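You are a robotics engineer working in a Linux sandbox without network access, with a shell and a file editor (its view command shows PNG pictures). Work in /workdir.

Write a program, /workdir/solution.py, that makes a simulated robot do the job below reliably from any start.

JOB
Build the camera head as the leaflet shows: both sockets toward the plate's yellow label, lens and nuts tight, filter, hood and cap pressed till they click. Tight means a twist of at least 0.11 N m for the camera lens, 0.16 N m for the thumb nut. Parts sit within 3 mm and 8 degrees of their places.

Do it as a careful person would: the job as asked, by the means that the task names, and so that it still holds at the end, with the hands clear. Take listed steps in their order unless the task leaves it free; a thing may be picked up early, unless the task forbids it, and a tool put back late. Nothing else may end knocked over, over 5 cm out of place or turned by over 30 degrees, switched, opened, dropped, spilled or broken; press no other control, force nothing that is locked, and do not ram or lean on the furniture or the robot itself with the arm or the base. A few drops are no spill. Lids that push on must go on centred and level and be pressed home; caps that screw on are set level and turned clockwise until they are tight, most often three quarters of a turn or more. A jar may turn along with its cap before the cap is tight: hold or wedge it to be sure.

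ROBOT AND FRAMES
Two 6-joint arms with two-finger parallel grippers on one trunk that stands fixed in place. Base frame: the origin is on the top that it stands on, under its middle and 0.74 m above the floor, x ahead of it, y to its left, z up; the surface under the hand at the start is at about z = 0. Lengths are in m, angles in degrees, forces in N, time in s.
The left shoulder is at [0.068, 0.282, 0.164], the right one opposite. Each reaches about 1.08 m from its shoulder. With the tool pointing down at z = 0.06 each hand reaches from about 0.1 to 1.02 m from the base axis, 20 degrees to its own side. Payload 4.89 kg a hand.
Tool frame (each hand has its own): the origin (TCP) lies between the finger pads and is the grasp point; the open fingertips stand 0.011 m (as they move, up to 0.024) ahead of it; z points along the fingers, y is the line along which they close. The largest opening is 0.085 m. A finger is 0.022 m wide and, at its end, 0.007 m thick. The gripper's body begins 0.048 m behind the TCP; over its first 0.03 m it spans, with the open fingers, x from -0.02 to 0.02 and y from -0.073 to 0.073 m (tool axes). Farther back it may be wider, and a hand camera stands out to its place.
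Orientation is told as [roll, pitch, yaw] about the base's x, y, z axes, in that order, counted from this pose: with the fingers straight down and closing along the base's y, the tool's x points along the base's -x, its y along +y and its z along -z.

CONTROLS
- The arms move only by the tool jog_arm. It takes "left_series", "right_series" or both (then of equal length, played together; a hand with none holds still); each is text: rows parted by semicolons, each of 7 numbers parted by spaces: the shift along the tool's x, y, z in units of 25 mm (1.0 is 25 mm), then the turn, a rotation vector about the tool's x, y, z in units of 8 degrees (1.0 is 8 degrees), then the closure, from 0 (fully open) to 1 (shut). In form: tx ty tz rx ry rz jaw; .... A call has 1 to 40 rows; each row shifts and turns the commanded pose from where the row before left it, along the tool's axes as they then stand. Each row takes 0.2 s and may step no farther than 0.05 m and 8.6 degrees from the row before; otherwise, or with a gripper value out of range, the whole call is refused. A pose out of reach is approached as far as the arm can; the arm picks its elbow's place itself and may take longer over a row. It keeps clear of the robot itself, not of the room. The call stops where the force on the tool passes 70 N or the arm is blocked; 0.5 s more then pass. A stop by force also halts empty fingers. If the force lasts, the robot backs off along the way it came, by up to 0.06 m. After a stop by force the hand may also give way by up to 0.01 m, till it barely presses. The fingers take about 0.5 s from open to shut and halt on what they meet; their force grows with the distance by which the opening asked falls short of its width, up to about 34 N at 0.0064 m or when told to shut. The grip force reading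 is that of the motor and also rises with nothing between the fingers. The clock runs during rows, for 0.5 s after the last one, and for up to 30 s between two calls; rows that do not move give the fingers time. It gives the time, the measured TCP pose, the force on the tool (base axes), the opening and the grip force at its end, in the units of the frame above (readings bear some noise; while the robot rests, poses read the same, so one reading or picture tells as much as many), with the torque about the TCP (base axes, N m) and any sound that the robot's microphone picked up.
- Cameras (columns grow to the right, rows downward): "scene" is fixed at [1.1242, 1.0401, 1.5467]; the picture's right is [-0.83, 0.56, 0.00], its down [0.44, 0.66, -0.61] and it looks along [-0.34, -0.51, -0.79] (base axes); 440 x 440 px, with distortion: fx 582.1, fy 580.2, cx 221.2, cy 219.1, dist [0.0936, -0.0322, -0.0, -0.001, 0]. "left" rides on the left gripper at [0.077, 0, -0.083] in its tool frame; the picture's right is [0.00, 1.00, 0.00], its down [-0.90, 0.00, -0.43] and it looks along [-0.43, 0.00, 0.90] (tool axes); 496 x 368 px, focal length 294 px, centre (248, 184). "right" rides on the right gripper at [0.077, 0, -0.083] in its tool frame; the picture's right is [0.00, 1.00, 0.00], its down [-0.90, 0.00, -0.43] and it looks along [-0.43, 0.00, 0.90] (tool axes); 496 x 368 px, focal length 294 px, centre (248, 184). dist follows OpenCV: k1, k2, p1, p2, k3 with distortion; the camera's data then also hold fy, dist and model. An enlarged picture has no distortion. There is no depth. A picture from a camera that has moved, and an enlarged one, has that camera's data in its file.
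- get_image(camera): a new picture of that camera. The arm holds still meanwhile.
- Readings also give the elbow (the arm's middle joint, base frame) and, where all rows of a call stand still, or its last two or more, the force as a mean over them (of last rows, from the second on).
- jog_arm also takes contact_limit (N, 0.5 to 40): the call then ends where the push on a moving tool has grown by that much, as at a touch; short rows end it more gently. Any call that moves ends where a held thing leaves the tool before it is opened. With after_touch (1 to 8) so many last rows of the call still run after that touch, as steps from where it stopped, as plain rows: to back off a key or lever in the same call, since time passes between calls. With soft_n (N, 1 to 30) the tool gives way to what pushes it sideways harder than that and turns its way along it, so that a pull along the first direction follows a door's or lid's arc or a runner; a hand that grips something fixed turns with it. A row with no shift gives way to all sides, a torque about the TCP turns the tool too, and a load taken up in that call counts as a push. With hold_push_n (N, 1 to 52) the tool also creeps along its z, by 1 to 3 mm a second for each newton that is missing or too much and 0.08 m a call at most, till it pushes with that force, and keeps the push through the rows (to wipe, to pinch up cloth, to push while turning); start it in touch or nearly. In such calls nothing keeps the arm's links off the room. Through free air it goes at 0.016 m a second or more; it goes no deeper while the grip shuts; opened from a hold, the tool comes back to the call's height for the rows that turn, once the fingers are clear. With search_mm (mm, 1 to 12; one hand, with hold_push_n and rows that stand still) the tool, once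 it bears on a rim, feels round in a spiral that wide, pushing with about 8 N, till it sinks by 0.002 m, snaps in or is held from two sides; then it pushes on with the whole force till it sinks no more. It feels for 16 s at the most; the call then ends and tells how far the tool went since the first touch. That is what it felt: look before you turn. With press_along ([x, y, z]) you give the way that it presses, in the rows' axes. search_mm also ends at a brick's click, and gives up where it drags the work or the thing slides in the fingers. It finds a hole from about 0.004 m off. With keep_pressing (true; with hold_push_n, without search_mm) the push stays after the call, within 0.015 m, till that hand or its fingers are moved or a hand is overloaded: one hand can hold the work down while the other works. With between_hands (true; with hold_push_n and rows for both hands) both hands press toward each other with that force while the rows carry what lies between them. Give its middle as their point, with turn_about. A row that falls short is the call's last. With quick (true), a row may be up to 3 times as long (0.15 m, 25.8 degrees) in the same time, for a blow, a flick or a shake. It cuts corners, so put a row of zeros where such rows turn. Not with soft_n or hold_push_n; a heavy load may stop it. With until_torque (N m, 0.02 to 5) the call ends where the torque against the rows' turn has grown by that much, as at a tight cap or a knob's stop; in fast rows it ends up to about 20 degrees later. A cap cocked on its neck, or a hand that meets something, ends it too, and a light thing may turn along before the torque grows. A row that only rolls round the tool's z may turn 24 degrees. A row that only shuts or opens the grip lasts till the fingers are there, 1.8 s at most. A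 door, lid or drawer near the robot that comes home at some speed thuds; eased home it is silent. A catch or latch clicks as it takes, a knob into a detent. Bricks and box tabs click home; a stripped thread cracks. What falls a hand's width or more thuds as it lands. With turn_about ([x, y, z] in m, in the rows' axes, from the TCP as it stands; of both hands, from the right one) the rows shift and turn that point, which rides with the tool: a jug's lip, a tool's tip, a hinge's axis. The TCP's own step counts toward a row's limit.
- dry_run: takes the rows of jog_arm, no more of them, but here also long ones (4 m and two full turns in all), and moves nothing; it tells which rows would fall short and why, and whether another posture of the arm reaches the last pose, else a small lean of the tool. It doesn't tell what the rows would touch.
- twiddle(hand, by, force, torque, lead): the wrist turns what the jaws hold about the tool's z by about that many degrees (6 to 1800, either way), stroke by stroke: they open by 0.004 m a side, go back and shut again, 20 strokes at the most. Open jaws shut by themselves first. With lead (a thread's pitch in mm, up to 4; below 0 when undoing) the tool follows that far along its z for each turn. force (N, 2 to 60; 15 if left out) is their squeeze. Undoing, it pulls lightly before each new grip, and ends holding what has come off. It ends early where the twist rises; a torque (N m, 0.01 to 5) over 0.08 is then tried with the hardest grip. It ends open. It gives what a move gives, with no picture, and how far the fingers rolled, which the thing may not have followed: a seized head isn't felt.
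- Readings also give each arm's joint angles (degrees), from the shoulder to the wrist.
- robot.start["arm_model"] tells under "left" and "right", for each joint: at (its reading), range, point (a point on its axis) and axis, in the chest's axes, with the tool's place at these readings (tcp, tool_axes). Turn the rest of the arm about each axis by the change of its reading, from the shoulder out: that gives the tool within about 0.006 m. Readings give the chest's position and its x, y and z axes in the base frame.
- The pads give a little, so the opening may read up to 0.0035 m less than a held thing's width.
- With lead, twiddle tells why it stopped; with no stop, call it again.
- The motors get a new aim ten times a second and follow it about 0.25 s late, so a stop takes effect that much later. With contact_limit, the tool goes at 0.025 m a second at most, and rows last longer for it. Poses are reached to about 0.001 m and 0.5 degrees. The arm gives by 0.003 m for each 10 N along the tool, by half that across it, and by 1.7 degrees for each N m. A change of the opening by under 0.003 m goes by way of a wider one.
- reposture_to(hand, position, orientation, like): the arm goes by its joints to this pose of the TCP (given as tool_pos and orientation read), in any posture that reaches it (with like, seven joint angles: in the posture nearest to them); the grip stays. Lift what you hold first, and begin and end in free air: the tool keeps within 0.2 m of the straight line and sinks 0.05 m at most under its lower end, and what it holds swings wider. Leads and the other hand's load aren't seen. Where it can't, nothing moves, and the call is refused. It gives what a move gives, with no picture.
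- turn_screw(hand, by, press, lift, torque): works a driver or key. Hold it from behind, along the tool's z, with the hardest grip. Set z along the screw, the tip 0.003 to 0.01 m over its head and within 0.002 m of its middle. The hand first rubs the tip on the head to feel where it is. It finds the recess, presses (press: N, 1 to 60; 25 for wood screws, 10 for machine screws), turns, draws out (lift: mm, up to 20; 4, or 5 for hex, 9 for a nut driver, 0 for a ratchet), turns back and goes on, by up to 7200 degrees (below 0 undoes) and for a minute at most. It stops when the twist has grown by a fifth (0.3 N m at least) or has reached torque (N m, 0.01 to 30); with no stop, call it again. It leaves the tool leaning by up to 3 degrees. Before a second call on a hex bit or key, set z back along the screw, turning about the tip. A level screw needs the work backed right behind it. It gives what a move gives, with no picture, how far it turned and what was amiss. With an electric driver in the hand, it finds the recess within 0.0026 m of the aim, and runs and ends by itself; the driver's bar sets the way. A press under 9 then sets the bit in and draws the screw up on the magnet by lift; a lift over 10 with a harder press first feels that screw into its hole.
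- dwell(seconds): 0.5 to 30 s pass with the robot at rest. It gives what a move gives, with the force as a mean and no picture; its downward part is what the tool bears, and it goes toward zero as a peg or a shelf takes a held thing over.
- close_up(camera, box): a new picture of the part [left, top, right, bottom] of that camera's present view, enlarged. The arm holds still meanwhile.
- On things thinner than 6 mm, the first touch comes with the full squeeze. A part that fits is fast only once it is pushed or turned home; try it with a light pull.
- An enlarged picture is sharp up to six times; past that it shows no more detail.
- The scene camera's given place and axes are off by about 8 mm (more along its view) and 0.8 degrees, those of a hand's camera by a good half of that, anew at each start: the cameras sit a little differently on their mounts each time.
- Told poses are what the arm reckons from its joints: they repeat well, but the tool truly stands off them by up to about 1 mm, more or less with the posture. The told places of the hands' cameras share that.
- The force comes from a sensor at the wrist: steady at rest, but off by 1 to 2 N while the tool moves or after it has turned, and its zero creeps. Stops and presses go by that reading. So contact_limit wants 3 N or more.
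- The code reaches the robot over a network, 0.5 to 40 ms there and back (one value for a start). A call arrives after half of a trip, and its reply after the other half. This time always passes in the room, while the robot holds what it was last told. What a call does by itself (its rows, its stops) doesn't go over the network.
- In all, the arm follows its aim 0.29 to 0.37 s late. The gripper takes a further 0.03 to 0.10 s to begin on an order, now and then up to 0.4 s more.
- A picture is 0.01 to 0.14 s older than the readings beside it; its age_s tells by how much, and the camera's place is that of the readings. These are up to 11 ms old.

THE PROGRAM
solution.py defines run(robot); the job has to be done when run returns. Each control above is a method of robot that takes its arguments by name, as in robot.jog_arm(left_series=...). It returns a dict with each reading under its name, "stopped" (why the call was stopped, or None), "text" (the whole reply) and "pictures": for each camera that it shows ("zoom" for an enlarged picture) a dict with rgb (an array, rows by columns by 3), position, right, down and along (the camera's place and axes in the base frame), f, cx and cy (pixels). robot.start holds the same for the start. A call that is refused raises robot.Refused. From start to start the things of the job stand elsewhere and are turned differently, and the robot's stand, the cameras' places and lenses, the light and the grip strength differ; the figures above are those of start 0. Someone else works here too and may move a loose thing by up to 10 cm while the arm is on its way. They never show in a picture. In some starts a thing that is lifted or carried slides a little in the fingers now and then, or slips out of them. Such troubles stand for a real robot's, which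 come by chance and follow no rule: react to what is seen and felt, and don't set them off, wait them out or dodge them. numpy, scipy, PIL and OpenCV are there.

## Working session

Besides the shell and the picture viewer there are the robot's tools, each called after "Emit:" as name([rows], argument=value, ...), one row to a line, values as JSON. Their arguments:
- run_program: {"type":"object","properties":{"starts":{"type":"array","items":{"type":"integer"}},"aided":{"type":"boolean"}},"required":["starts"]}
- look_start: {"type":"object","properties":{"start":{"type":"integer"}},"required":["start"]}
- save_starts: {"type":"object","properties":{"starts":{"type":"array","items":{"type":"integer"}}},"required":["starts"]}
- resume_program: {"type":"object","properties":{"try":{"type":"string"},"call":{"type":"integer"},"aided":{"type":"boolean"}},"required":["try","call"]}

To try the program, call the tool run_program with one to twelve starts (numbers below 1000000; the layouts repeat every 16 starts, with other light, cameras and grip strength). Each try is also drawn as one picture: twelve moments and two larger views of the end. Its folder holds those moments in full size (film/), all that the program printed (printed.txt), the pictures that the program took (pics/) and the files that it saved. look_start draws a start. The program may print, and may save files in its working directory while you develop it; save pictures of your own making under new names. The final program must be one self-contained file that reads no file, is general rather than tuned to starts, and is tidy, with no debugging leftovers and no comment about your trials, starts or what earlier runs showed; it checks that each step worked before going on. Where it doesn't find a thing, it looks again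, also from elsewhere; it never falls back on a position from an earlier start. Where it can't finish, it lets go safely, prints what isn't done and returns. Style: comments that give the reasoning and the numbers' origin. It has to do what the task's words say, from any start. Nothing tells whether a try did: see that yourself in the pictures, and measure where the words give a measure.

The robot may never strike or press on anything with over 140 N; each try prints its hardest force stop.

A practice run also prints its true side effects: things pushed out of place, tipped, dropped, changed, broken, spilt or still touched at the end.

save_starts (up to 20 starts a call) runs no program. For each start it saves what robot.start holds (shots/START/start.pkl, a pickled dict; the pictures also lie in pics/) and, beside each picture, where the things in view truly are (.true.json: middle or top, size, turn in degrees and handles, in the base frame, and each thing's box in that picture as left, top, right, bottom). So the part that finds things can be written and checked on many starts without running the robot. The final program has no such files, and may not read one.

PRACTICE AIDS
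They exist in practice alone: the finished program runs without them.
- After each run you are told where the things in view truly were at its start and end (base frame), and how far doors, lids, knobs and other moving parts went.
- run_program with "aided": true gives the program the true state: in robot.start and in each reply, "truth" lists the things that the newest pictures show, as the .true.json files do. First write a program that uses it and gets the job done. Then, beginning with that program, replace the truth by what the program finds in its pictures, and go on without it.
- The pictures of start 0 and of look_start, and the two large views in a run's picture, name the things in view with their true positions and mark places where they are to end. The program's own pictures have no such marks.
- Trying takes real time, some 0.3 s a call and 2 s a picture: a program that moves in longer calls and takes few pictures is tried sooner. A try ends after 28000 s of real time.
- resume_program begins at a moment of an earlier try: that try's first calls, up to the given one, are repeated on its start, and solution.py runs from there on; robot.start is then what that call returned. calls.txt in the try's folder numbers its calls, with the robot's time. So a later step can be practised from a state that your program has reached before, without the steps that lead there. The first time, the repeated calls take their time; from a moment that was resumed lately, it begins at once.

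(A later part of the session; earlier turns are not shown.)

View /workdir/dev/m.png

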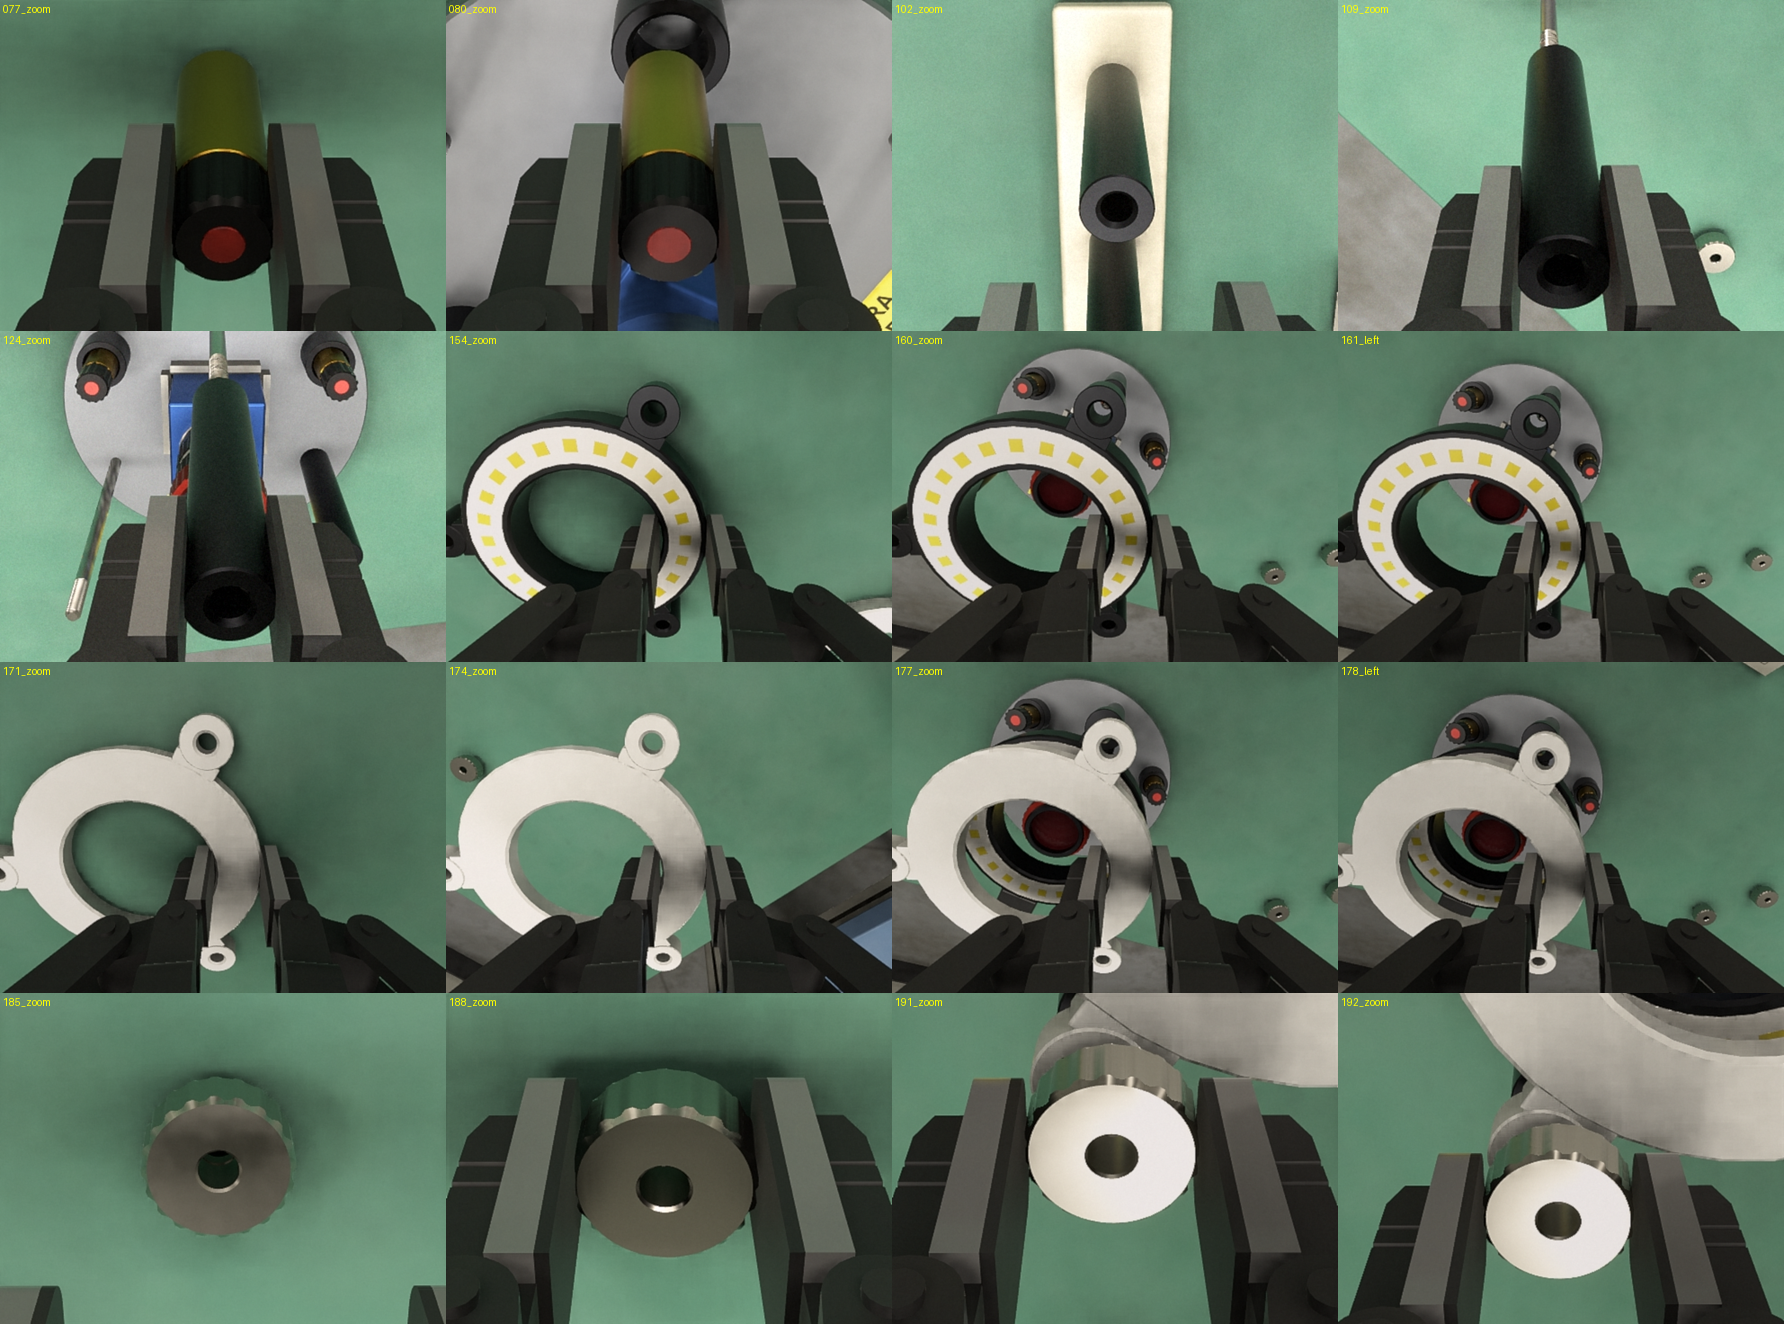

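```bash
cd /workdir && ls && ls src dev runs && cat src/a_vision.py
```

```text
dev
pics
runs
shots
solution.py
src
start0
dev:
det1.py
geo1.py
geo2.py
geo3.py
geo4.py
geo5.py
geo6.py
layouts.py
lib0.py
m.png
m1.png
m2.png
mont.py
plate14.json
vis0.py
x1.py
x2.py
x3.py
xlib.py

runs:
002_start1
003_start0
004_start14
005_start14
006_start14
007_start14
008_start14
009_start14

src:
a_vision.py
b_parts.py
c_hand.py
d_cal.py
from dataclasses import dataclass

import cv2
import numpy as np
from scipy.ndimage import gaussian_filter1d
from scipy.optimize import least_squares
from scipy.spatial.transform import Rotation

MM = 1e-3
UP = np.array([0.0, 0.0, 1.0])


# ---------------------------------------------------------------- poses

def turn(vector):
    return Rotation.from_rotvec(vector).as_matrix()


def spin(degrees):
    return turn(UP * np.radians(degrees))


def wrap(degrees, period=360.0):
    return (degrees + period / 2) % period - period / 2


def heading(degrees):
    return spin(degrees)[:, 0]


class Pose:
    """A rigid frame: origin p (m) and axes as the columns of R."""

    def __init__(self, p=(0, 0, 0), R=np.eye(3)):
        self.p, self.R = np.array(p, float), np.array(R, float)

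    def __matmul__(self, other):
        return Pose(self(other.p), self.R @ other.R)

    def __call__(self, points):
        return np.asarray(points, float) @ self.R.T + self.p

    def inv(self):
        return Pose(-self.p @ self.R, self.R.T)

    def shifted(self, by):
        return Pose(self.p + by, self.R)

    def nudged(self, x):
        """Shifted by x[:3] and turned about its own origin by x[3:6], both in the outer axes."""
        return Pose(self.p + x[:3], turn(x[3:6]) @ self.R)

    @property
    def yaw(self):
        return np.degrees(np.arctan2(self.R[1, 0], self.R[0, 0]))

    @property
    def tilt(self):
        return np.degrees(np.arccos(min(1.0, self.R[2, 2])))


def upright(p, yaw=0.0):
    return Pose(p, spin(yaw))


# ---------------------------------------------------------------- pictures

# Colour differences that an edge shows from its inner to its outer side.
BRIGHT = np.array([1, 1, 1]) / 3
DARK = -BRIGHT
YELLOW = np.array([0.5, 0.5, -1.0])
RED = np.array([1.0, -0.5, -0.5])
BLUE = np.array([-0.3, -0.7, 1.0])
OFF_MAT = np.array([1.0, -1.3, 0.3])      # blind to grey, so shadows and glints count little
ANY = np.zeros(3)
MAT_COLOUR = np.array([88.0, 138.0, 110.0])   # the mat under neutral light; pictures are balanced to it


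def ramp(value, low, high):
    return np.clip((value - low) / (high - low), 0, 1)


def mat_balance(rgb):
    """Gains that give the green mat its usual colour, or None where little of it shows."""
    pixels = rgb[::3, ::3].reshape(-1, 3).astype(float)
    r, g, b = pixels.T
    green = (g > 1.2 * r) & (g > b) & (g > 40)
    return MAT_COLOUR / np.median(pixels[green], axis=0) if green.mean() > 0.15 else None


class View:
    """One picture with its camera. `mount` is the camera's true pose in its told frame."""

    def __init__(self, picture, gains, mount=Pose()):
        self.image = (picture["rgb"] * gains).astype(np.float32)
        u, _, vt = np.linalg.svd(np.column_stack([picture[k] for k in ("right", "down", "along")]))
        self.told = Pose(picture["position"], u @ vt)
        self.camera = self.told @ mount
        self.f = picture["f"]
        self.centre = np.array([picture["cx"], picture["cy"]]) - 0.5   # told from the picture's corner
        self._classes = None

    def pixels(self, points, camera=None):
        camera = camera or self.camera
        d = (points - camera.p) @ camera.R
        return self.centre + self.f * d[..., :2] / np.maximum(d[..., 2:], 1e-3)

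    def inside(self, uv, margin=3):
        height, width = self.image.shape[:2]
        return (uv > margin).all(-1) & (uv < [width - 1 - margin, height - 1 - margin]).all(-1)

    def classes(self, name):
        """How well each pixel fits a colour class, 0 to 1; a leading '-' asks for the opposite."""
        if self._classes is None:
            r, g, b = cv2.split(cv2.GaussianBlur(self.image, (0, 0), 0.6))
            light = (r + g + b) / 3
            green = (g - r) / (g + r + 20)        # 0.2 on the mat, 0 on grey things
            blue = ramp((b - g) / (b + g + 20), 0.06, 0.15)
            warm = ramp(-green, 0.08, 0.2)
            yellow = ramp((np.minimum(r, g) - b) / (light + 20), 0.2, 0.4) * (1 - warm)
            mat = ramp(green, 0.07, 0.14) * (1 - blue)
            grey = (1 - mat) * (1 - warm) * (1 - blue) * (1 - yellow)
            self._classes = {
                "mat": mat, "blue": blue, "red": warm, "grey": grey,
                "yellow": yellow * ramp(light, 90, 120),
                "dark": ramp(-light, -105, -80),
                "black": ramp(-light, -115, -90) * (1 - warm) * (1 - ramp(green, 0.1, 0.18)),
                "pale": grey * ramp(light, 45, 75),
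                "white": (1 - mat) * (1 - warm) * (1 - blue) * ramp(light, 125, 160),
            }
        return 1 - self._classes[name[1:]] if name[0] == "-" else self._classes[name]

    def sample(self, name, points):
        """The class's value at points of the room; 0 where they lie outside the picture."""
        uv = self.pixels(points).astype(np.float32).reshape(-1, points.shape[-2], 2)
        values = cv2.remap(self.classes(name), uv[..., 0], uv[..., 1], cv2.INTER_LINEAR)
        return values.reshape(points.shape[:-1])


def search(view, zones, centre, half, cell):
    """Places near `centre` where an upright part shows its rings of colour: [(score, point)], best first.

    Each zone (z, inner radius, outer radius, class; mm) is read in the level plane at its own
    height, which undoes the perspective. The score is the geometric mean over the zones.
    """
    rim = int(max(zone[2] for zone in zones) * MM / cell) + 1
    nx, ny = (np.broadcast_to(half, 2) / cell).astype(int) + rim
    gx, gy = np.meshgrid(np.arange(-nx, nx + 1) * cell, np.arange(-ny, ny + 1) * cell, indexing="ij")
    radius = np.hypot(*np.mgrid[-rim:rim + 1, -rim:rim + 1]) * cell / MM
    score = 1.0
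    for z, inner, outer, name in zones:
        plane = np.dstack([gx, gy, np.full_like(gx, z * MM)]) + centre
        ring = ((radius >= inner) & (radius <= outer)).astype(np.float32)
        mean = cv2.filter2D(view.sample(name, plane), -1, ring / ring.sum(), borderType=cv2.BORDER_CONSTANT)
        score = score * np.maximum(mean, 0)
    score = score[rim:-rim, rim:-rim] ** (1 / len(zones))
    gx, gy = gx[rim:-rim, rim:-rim], gy[rim:-rim, rim:-rim]
    found = []
    while len(found) < 6 and score.max() > 0.3:
        i = np.unravel_index(score.argmax(), score.shape)
        found.append((float(score[i]), centre + [gx[i], gy[i], 0]))
        score[np.hypot(gx - gx[i], gy - gy[i]) < rim * cell] = 0
    return found


def search_yaw(view, marks, place, period=360):
    """The turn of an upright part at which its marks (x, y, z, radius, class; mm) show best."""
    yaws = np.arange(-period / 2, period / 2, 1.0)
    turns = np.array([spin(a) for a in yaws])
    pattern = np.array([[0, 0, 0]] + [r * heading(a) for r in (0.5, 1) for a in range(0, 360, 45)])
    score = 0
    for x, y, z, radius, name in marks:
        points = ([x, y, z] + radius * pattern) * MM
        score = score + view.sample(name, np.einsum("aij,nj->ani", turns, points) + place).mean(1)
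    score = gaussian_filter1d(score / len(marks), 1.5, mode="wrap")
    return yaws[score.argmax()], score.max()


# ---------------------------------------------------------------- fitting outlines
# An outline is an array of edge points: place (3), tangent (3; the inner side lies to its left),
# the normal of the face that must look at the camera (3), and the colour difference (3).

def edge_points(places, tangents, faces, colour):
    n = len(places)
    return np.hstack([places * MM] + [np.broadcast_to(a, (n, 3)) for a in (tangents, faces, colour)])


def circle(radius, z, colour, at=(0, 0), n=48, foot=False):
    """A level circle (mm). At the foot of a wall only the half toward the camera shows."""
    out = np.array([heading(a) for a in (np.arange(n) + 0.5) * 360 / n])
    return edge_points(radius * out + [at[0], at[1], z], np.cross(UP, out), out if foot else UP, colour)


def line(a, b, colour, n, face=UP):
    a, b = np.array(a, float), np.array(b, float)
    return edge_points(a + (b - a) * np.linspace(0.12, 0.88, n)[:, None], (b - a) / np.linalg.norm(b - a),
                       face, colour)


def rectangle(x0, x1, y0, y1, z, colour, pitch=3.5):
    corners = np.array([[x0, y0, z], [x1, y0, z], [x1, y1, z], [x0, y1, z], [x0, y0, z]], float)
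    return np.vstack([line(a, b, colour, max(2, int(np.linalg.norm(b - a) / pitch)))
                      for a, b in zip(corners, corners[1:])])


def flanks(radius, z0, z1, colour, eye, at=(0, 0), n=16):
    """The two contour lines of an upright cylinder (mm) as seen from `eye` (m, in the part's frame)."""
    dx, dy = eye[:2] / MM - at
    if np.hypot(dx, dy) < 2 * radius:
        return np.zeros((0, 12))
    toward, apart = np.degrees(np.arctan2(dy, dx)), np.degrees(np.arccos(radius / np.hypot(dx, dy)))
    lines = []
    for sign, ends in ((1, (z0, z1)), (-1, (z1, z0))):
        foot = radius * heading(toward + sign * apart) + [at[0], at[1], 0]
        lines.append(line(foot + UP * ends[0], foot + UP * ends[1], colour, n, heading(toward)))
    return np.vstack(lines)


def find_edges(view, camera, pose, outline, reach):
    """Looks across each outline point, `reach` pixels either way, for the edge that belongs to it."""
    places = pose(outline[:, :3])
    uv = view.pixels(places, camera)
    along = view.pixels(places + 0.1 * MM * outline[:, 3:6] @ pose.R.T, camera) - uv
    along /= np.linalg.norm(along, axis=1, keepdims=True) + 1e-12
    inward = np.column_stack([along[:, 1], -along[:, 0]])
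    steps = np.arange(-reach - 2, reach + 2.01, 0.5)
    profile = 0
    for k in (-1, 0, 1):
        at = (uv[:, None] + steps[:, None] * inward[:, None] + k * along[:, None]).astype(np.float32)
        profile = profile + cv2.remap(view.image, at[..., 0], at[..., 1], cv2.INTER_LINEAR,
                                      borderMode=cv2.BORDER_REPLICATE) / 3
    slope = 2 * gaussian_filter1d(profile, 1.4, axis=1, order=1)
    colour = outline[:, 9:]
    rise = np.where(colour.any(1)[:, None], (slope * colour[:, None]).sum(2), np.linalg.norm(slope, axis=2) / 2)
    peak = np.zeros(rise.shape, bool)
    peak[:, 4:-4] = (rise[:, 4:-4] >= rise[:, 5:-3]) & (rise[:, 4:-4] > rise[:, 3:-5])
    best = np.clip((rise * peak * np.exp(-0.5 * (steps / (0.8 * reach)) ** 2)).argmax(1), 1, len(steps) - 2)
    rows = np.arange(len(best))
    a, b, c = rise[rows, best - 1], rise[rows, best], rise[rows, best + 1]
    offset = steps[best] + 0.5 * np.clip(0.5 * (a - c) / (a - 2 * b + c - 1e-9), -1, 1)
    expected = view.inside(uv) & (((camera.p - places) * (outline[:, 6:9] @ pose.R.T)).sum(1) > 0)
    # 2.5 grey levels a pixel stands clear of the grain once three profiles are averaged.
    return uv + offset[:, None] * inward, inward, expected, expected & peak[rows, best] & (b > 2.5)


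def fit_edges(views, outline, unpack, spread, reaches):
    """Robust Gauss-Newton fit of an outline to the edges in some views.

    unpack(x, view) gives the part's pose and the camera's for the unknowns x; `spread` is how far
    each of them may be from zero. The search narrows through `reaches` (mm at the part).
    Returns x and the share of the expected points that lie on an edge.
    """
    spread = np.asarray(spread, float)
    x = np.zeros(len(spread))
    for reach in reaches:
        seen, expected = [], 0
        for view in views:
            pose, camera = unpack(x, view)
            points = outline(pose.inv()(camera.p))
            scale = view.f * MM / np.linalg.norm(pose(points[:, :3].mean(0)) - camera.p)
            pixels = max(2.0, reach * scale)
            uv, inward, shown, ok = find_edges(view, camera, pose, points, pixels)
            seen.append((view, points[ok, :3], uv[ok], inward[ok], max(0.4, pixels / 5), max(0.9, 0.25 * scale)))
            expected += shown.sum()

        def misses(y):
            out = []
            for view, places, uv, inward, _, _ in seen:
                pose, camera = unpack(y, view)
                out.append(((view.pixels(pose(places), camera) - uv) * inward).sum(1))
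            return np.concatenate(out)

        soft, close = (np.concatenate([np.full(len(s[1]), s[k]) for s in seen]) for k in (4, 5))
        for _ in range(4):
            r = misses(x)
            J = np.column_stack([(misses(x + 1e-6 * e) - r) / 1e-6 for e in np.eye(len(x))])
            # Neighbouring points share their errors, so each counts as good to twice `soft` only.
            w = 1 / (1 + (r / soft) ** 2) / (2 * soft) ** 2
            x = x - np.linalg.solve(J.T * w @ J + np.diag(spread ** -2), J.T * w @ r + x / spread ** 2)
    return x, (np.abs(misses(x)) < close).sum() / max(expected, 20)


def fit_pose(views, outline, guess, spread, reaches=(2.0, 1.0, 0.5, 0.4)):
    """The pose near `guess` that fits best; `spread` in mm and degrees along the base's axes."""
    spread = np.concatenate([np.multiply(spread[:3], MM), np.radians(spread[3:])])
    x, share = fit_edges(views, outline, lambda x, view: (guess.nudged(x), view.camera), spread, reaches)
    return guess.nudged(x), share
```

```bash
cd /workdir && cat src/b_parts.py src/c_hand.py src/d_cal.py
```

```text
# ---------------------------------------------------------------- the parts

STUDS = [63 * MM * heading(a) for a in (60, 180, 300)]
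CUPS = [63 * MM * heading(a) for a in (120, 240)]
STUD_TOP = 131 * MM

LABEL = rectangle(53.1, 71.15, -27, 27, 14.1, YELLOW)
RIM = circle(79.9, 13, OFF_MAT, n=72)
NEST = np.vstack([rectangle(*box, 22, BRIGHT) for box in (
    (-27.5, -23.8, -22.5, 22.5), (-22.5, 22.5, 23.8, 27.5), (-22.5, 22.5, -27.5, -23.8),
    (23.8, 27.5, 8.9, 22.5), (23.8, 27.5, -22.5, -8.9))])
PLATE = np.vstack([LABEL, RIM, NEST])
PLATE_ZONES = [(14, 68, 78, "-mat"), (14, 30, 50, "pale"), (14, 70, 78, "pale"), (0, 84, 92, "mat")]
PLATE_MARKS = [(62, y, 14, 6, "yellow") for y in (-21, -10, 0, 10, 21)]


def lugs(radius, z, colour, n=20):
    return [circle(radius, z, colour, stud[:2] / MM, n) for stud in STUDS]


@dataclass
class Part:
    name: str
    side: str             # the hand on whose half of the table it lies
    height: float         # mm, as are the next four
    radius: float         # of its footprint
    width: float          # between the fingers
    tips: float           # the fingertips' height over its foot
    seat: float           # its foot's height in the finished head
    zones: list
    edges: list
    wall: tuple = None    # radius, from, to and colour of a cylinder whose contour is fitted too
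    marks: list = None    # what tells its turn, if that matters
    period: float = 360.0
    stand: float = 0.0

    def outline(self, eye):
        return np.vstack(self.edges + ([flanks(*self.wall, eye)] if self.wall else []))


CAMERA = Part(
    "camera", "right", 48, 36, 44, 22, 14,
    [(42, 19, 22, "blue"), (48, 14, 17, "-mat"), (48, 0, 12, "-blue"), (42, 32, 36, "-blue")],
    [rectangle(-21.4, 21.4, -21.4, 21.4, 41.8, BLUE), circle(17.45, 47.6, -BLUE), circle(13.7, 48, ANY)],
    marks=[(x, y, 42, 2.5, "blue") for x in (-18, 18) for y in (-18, 18)], period=90)
LENS = Part(
    "lens", "right", 45, 18, 36, 28, 58,
    [(45, 13.5, 17, "black"), (45, 0, 12, "-mat"), (45, 0, 12, "-red"), (45, 0, 12, "-black"), (42, 20, 24, "-black")],
    [circle(12.5, 45, ANY), circle(14.5, 45, BRIGHT), circle(17.45, 40.2, ANY)])
FILTER = Part(
    "filter", "right", 16, 19.5, 39, 2.5, 98,
    [(11, 17, 19, "red"), (16, 14, 16, "dark"), (16, 0, 12, "-mat"), (11, 21.5, 25, "-red")],
    [circle(19.25, 10.8, RED), circle(16.7, 14.9, -RED), circle(15.85, 15.6, BRIGHT), circle(13.85, 15.6, ANY)])
LASER = Part(
    "laser", "left", 46, 7.5, 15, 30, 14,
    [(46, 0, 2.5, "red"), (46, 4.5, 7, "dark"), (46, 4.5, 9, "-red")],
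    [circle(3.05, 46.2, RED, n=32), circle(7, 0, YELLOW, foot=True, n=32)], wall=(7, 2, 32, YELLOW))
TUBE = Part(
    "spacer", "right", 83, 8, 16, 62, 14,
    [(83, 0, 7.5, "black"), (83, 9.5, 13, "-black"), (0, 10, 16, "white")],
    [circle(8, 82.5, ANY), circle(4.4, 83, DARK, n=32), circle(8, 0, ANY, foot=True, n=32)], wall=(8, 2, 60, ANY), stand=8)
RING = Part(
    "ring light", "left", 18, 74, 20, 11, 97,
    [(18, 37, 49, "white"), (18, 50.5, 53, "dark"), (18, 0, 25, "-white"), (18, 33, 35, "dark")],
    [circle(49.9, 18.3, BRIGHT, n=60), circle(35.7, 18.3, DARK), *lugs(4.6, 18.2, DARK), *lugs(9.5, 18, ANY),
     line((56, -11.75, 17.4), (73.3, -11.75, 17.4), ANY, 6), line((73.3, -11.75, 17.4), (73.3, 11.75, 17.4), ANY, 8),
     line((73.3, 11.75, 17.4), (56, 11.75, 17.4), ANY, 6)],
    marks=[(*(s[:2] / MM), 18, 7, "black") for s in STUDS] + [(65, y, 17, 5, "black") for y in (-6, 6)])
DIFFUSER = Part(
    "diffuser", "left", 9, 73, 20, 1.5, 115,
    [(9, 34, 52, "white"), (9, 0, 29, "mat"), (9, 55, 60, "-white"), (9, 49, 52, "white"), (9, 34, 36, "white"),
     (9, 55, 60, "-black")],
    [circle(52.9, 8.5, BRIGHT, n=60), circle(32.75, 8.3, DARK), *lugs(3.55, 8.4, DARK), *lugs(9.45, 9, BRIGHT)],
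    marks=[(*(s[:2] / MM), 9, 8, "white") for s in STUDS], period=120)
NUT = Part(
    "nut", "left", 14, 12.5, 25, 3.5, 124,
    [(14, 5, 11, "pale"), (14, 0, 2.5, "dark"), (14, 14, 18, "mat")],
    [circle(11.55, 14, OFF_MAT), circle(3.75, 14, ANY, n=24)])
HOOD = Part(
    "hood", "right", 32, 21.5, 43, 20, 108,
    [(32, 18, 21, "black"), (32, 0, 15, "dark"), (32, 0, 15, "-blue"), (32, 23, 27, "-black"), (32, 18, 21, "grey")],
    [circle(21.45, 31, OFF_MAT), circle(20.5, 31.8, BRIGHT), circle(17.4, 31.8, DARK)])
CAP = Part(
    "cap", "right", 12, 25.5, 51, 2, 134,
    [(12, 0, 23, "red"), (12, 0, 23, "-dark"), (12, 20, 24, "red"), (12, 27, 31, "-red")],
    [circle(24.5, 12, BRIGHT, n=60), circle(25.3, 0, RED, foot=True)])


# ---------------------------------------------------------------- the hands

FINGERS_DOWN = np.diag([-1.0, 1.0, -1.0])
FULL_OPENING = 85 * MM
_LEAN = np.radians(25.5)                  # the hand camera's told place and axes in the tool frame
HAND_CAMERA = Pose([0.077, 0, -0.083], [[0, -np.cos(_LEAN), -np.sin(_LEAN)], [1, 0, 0],
                                        [0, -np.sin(_LEAN), np.cos(_LEAN)]])
HAND_FOCAL, HAND_SIZE = 293.6, np.array([496, 368])


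def tool(p, yaw=0.0):
    """A tool pose with the fingers straight down."""
    return Pose(p, spin(yaw) @ FINGERS_DOWN)


def tip_ahead(opening):
    """How far the fingertips stand ahead of the TCP: each finger swings on a 57 mm link."""
    return (np.sqrt(57.15 ** 2 - (opening / MM / 2 - 5.4) ** 2) - 32.6) * MM


class Hand:
    def __init__(self, robot, side, readings):
        self.robot, self.side, self.readings = robot, side, readings
        self.jaw = 0.0
        self.mount = Pose()
        self.gains = None
        if self.gains is None:
            self.gains = np.ones(3)

    def read(self, name):
        return np.array(self.readings[f"{self.side}_{name}"], float)

    def call(self, control, **arguments):
        reply = getattr(self.robot, control)(**arguments)
        self.readings.update(reply)
        return reply

    @property
    def pose(self):
        R = Rotation.from_euler("xyz", self.read("orientation"), degrees=True).as_matrix()
        return Pose(self.read("tool_pos"), R @ FINGERS_DOWN)

    @property
    def opening(self):
        return float(self.read("opening"))

    def yaw_of(self, pose):
        return Pose(R=pose.R @ FINGERS_DOWN).yaw

    def azimuth(self, p):
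        """The heading of the arm's plane with the TCP at p; the wrist lies 0.134 m beside that plane."""
        side = 1 if self.side == "left" else -1
        dx, dy = p[0] - 0.06, p[1] - 0.42 * side
        return np.degrees(np.arctan2(dy, dx) + side * np.arcsin(0.134 / np.hypot(dx, dy)))

    def wrist(self, pose):
        """The last joint's angle at a pose, counter-clockwise from above; it ends at 175 either way."""
        return wrap(self.yaw_of(pose) - self.azimuth(pose.p))

    def rows(self, start, goal, step=0.04, jaw=None):
        """Rows along the straight line, turning the way that the wrist's range allows."""
        roll = self.yaw_of(goal) - self.yaw_of(start)
        needed = self.wrist(goal) + self.azimuth(goal.p) - self.wrist(start) - self.azimuth(start.p)
        roll += 360 * round((needed - roll) / 360)
        lean = Rotation.from_matrix(start.R.T @ spin(-roll) @ goal.R).as_rotvec()
        n = int(max(np.linalg.norm(goal.p - start.p) / step, np.hypot(roll, np.degrees(np.linalg.norm(lean))) / 8)) + 1
        poses = [Pose(start.p + (goal.p - start.p) * t, spin(roll * t) @ start.R @ turn(lean * t))
                 for t in np.linspace(0, 1, n + 1)]
        rows = []
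        for a, b in zip(poses, poses[1:]):
            d = a.inv() @ b
            rows.append([*(d.p / 0.025), *(Rotation.from_matrix(d.R).as_rotvec(degrees=True) / 8),
                         self.jaw if jaw is None else jaw])
        return rows

    def jog(self, rows, **options):
        for first in range(0, len(rows), 40):
            text = ";".join(" ".join(f"{v:.5f}" for v in row) for row in rows[first:first + 40])
            reply = self.call("jog_arm", **{f"{self.side}_series": text}, **options)
            self.jaw = rows[first:first + 40][-1][6]
            if reply["stopped"]:
                break
        return reply

    def move(self, *goals, step=0.04, jaw=None, **options):
        """Goes through the goals in straight lines."""
        path = [self.pose, *goals]
        return self.jog([row for a, b in zip(path, path[1:]) for row in self.rows(a, b, step, jaw)], **options)

    def still(self, n=1, jaw=None, **options):
        return self.jog([[0] * 6 + [self.jaw if jaw is None else jaw]] * n, **options)

    def look(self, at=None, size=None):
        """A picture from this hand; with `at`, enlarged to show about `size` (m) round that point."""
        if at is None:
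            picture = self.robot.get_image(camera=self.side)["pictures"][self.side]
            gains = mat_balance(picture["rgb"])
            self.gains = self.gains if gains is None else gains
        else:
            d = (self.pose @ HAND_CAMERA @ self.mount).inv()(at)
            zoom = np.clip(HAND_SIZE[1] * np.linalg.norm(d) / (HAND_FOCAL * size), 1.05, 6)
            half = HAND_SIZE / 2 / zoom
            middle = np.clip(HAND_SIZE / 2 + HAND_FOCAL * d[:2] / d[2], half, HAND_SIZE - half)
            box = [int(round(v)) for v in (*(middle - half), *(middle + half))]
            picture = self.robot.close_up(camera=self.side, box=box)["pictures"]["zoom"]
        return View(picture, self.gains, self.mount)


def sight_plate(view, near, half):
    for score, place in search(view, PLATE_ZONES, near * [1, 1, 0], half, 2 * MM):
        yaw, marked = search_yaw(view, PLATE_MARKS, place)
        if score > 0.6 and marked > 0.4:
            return upright(place, yaw)


def calibrate(hand, plate):
    views, poses = [], []
    side = 1 if hand.side == "left" else -1
    for yaw, offset, z in ((0, (0.0, 0.07 * side), 0.2), (-100 * side, (0.01, 0), 0.18), (80 * side, (0.01, 0), 0.18), (0, (0.01, -0.04 * side), 0.18)):
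        hand.move(tool(plate.p * [1, 1, 0] + spin(yaw) @ [*offset, z], yaw))
        view = hand.look(plate.p + 14 * MM * UP, 0.185)
        guess = sight_plate(view, plate.p, 0.03)
        pose, _ = fit_pose([view], lambda eye: np.vstack([LABEL, RIM]), guess, (5, 5, 8, 1, 1, 3), (5, 3, 1.5))
        pose, share = fit_pose([view], lambda eye: PLATE, pose, (5, 5, 8, 1, 1, 3), (1.5, 1, 0.7))
        print(pose.p.round(4), round(pose.yaw, 2), round(pose.tilt, 2), share)
        views.append(view)
        poses.append(pose)
    start = upright(poses[0].p * [1, 1, 0], poses[0].yaw)
    corners = np.array([0.07 * heading(a) + 0.014 * UP for a in range(0, 360, 90)])
    spread = np.array([6 * MM] * 3 + [np.radians(0.6)] * 3 + [0.02, 0.02, 0.7 * MM, 0.002, 0.002, 0.05])

    def mismatch(x):
        mount = Pose().nudged(x[:6])
        errors = [((view.told @ mount @ view.camera.inv() @ pose)(corners) - start.nudged(x[6:])(corners)).ravel()
                  for view, pose in zip(views, poses)]
        return np.concatenate(errors + [0.5 * MM * x / spread]) / MM

    rough = least_squares(mismatch, np.zeros(12), x_scale=spread).x
    mount, start = Pose().nudged(rough[:6]), start.nudged(rough[6:])
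    x, share = fit_edges(views, lambda eye: PLATE, lambda x, view: (start.nudged(x[6:]), view.told @ mount.nudged(x[:6])),
                         spread, (2, 1, 0.7))
    hand.mount = mount.nudged(x[:6])
    plate = start.nudged(x[6:])
    print(hand.side, (hand.mount.p / MM).round(2), Rotation.from_matrix(hand.mount.R).as_rotvec(degrees=True).round(3),
          (plate.p / MM).round(2), round(plate.yaw, 2), round(plate.tilt, 2), share)
    return plate
```

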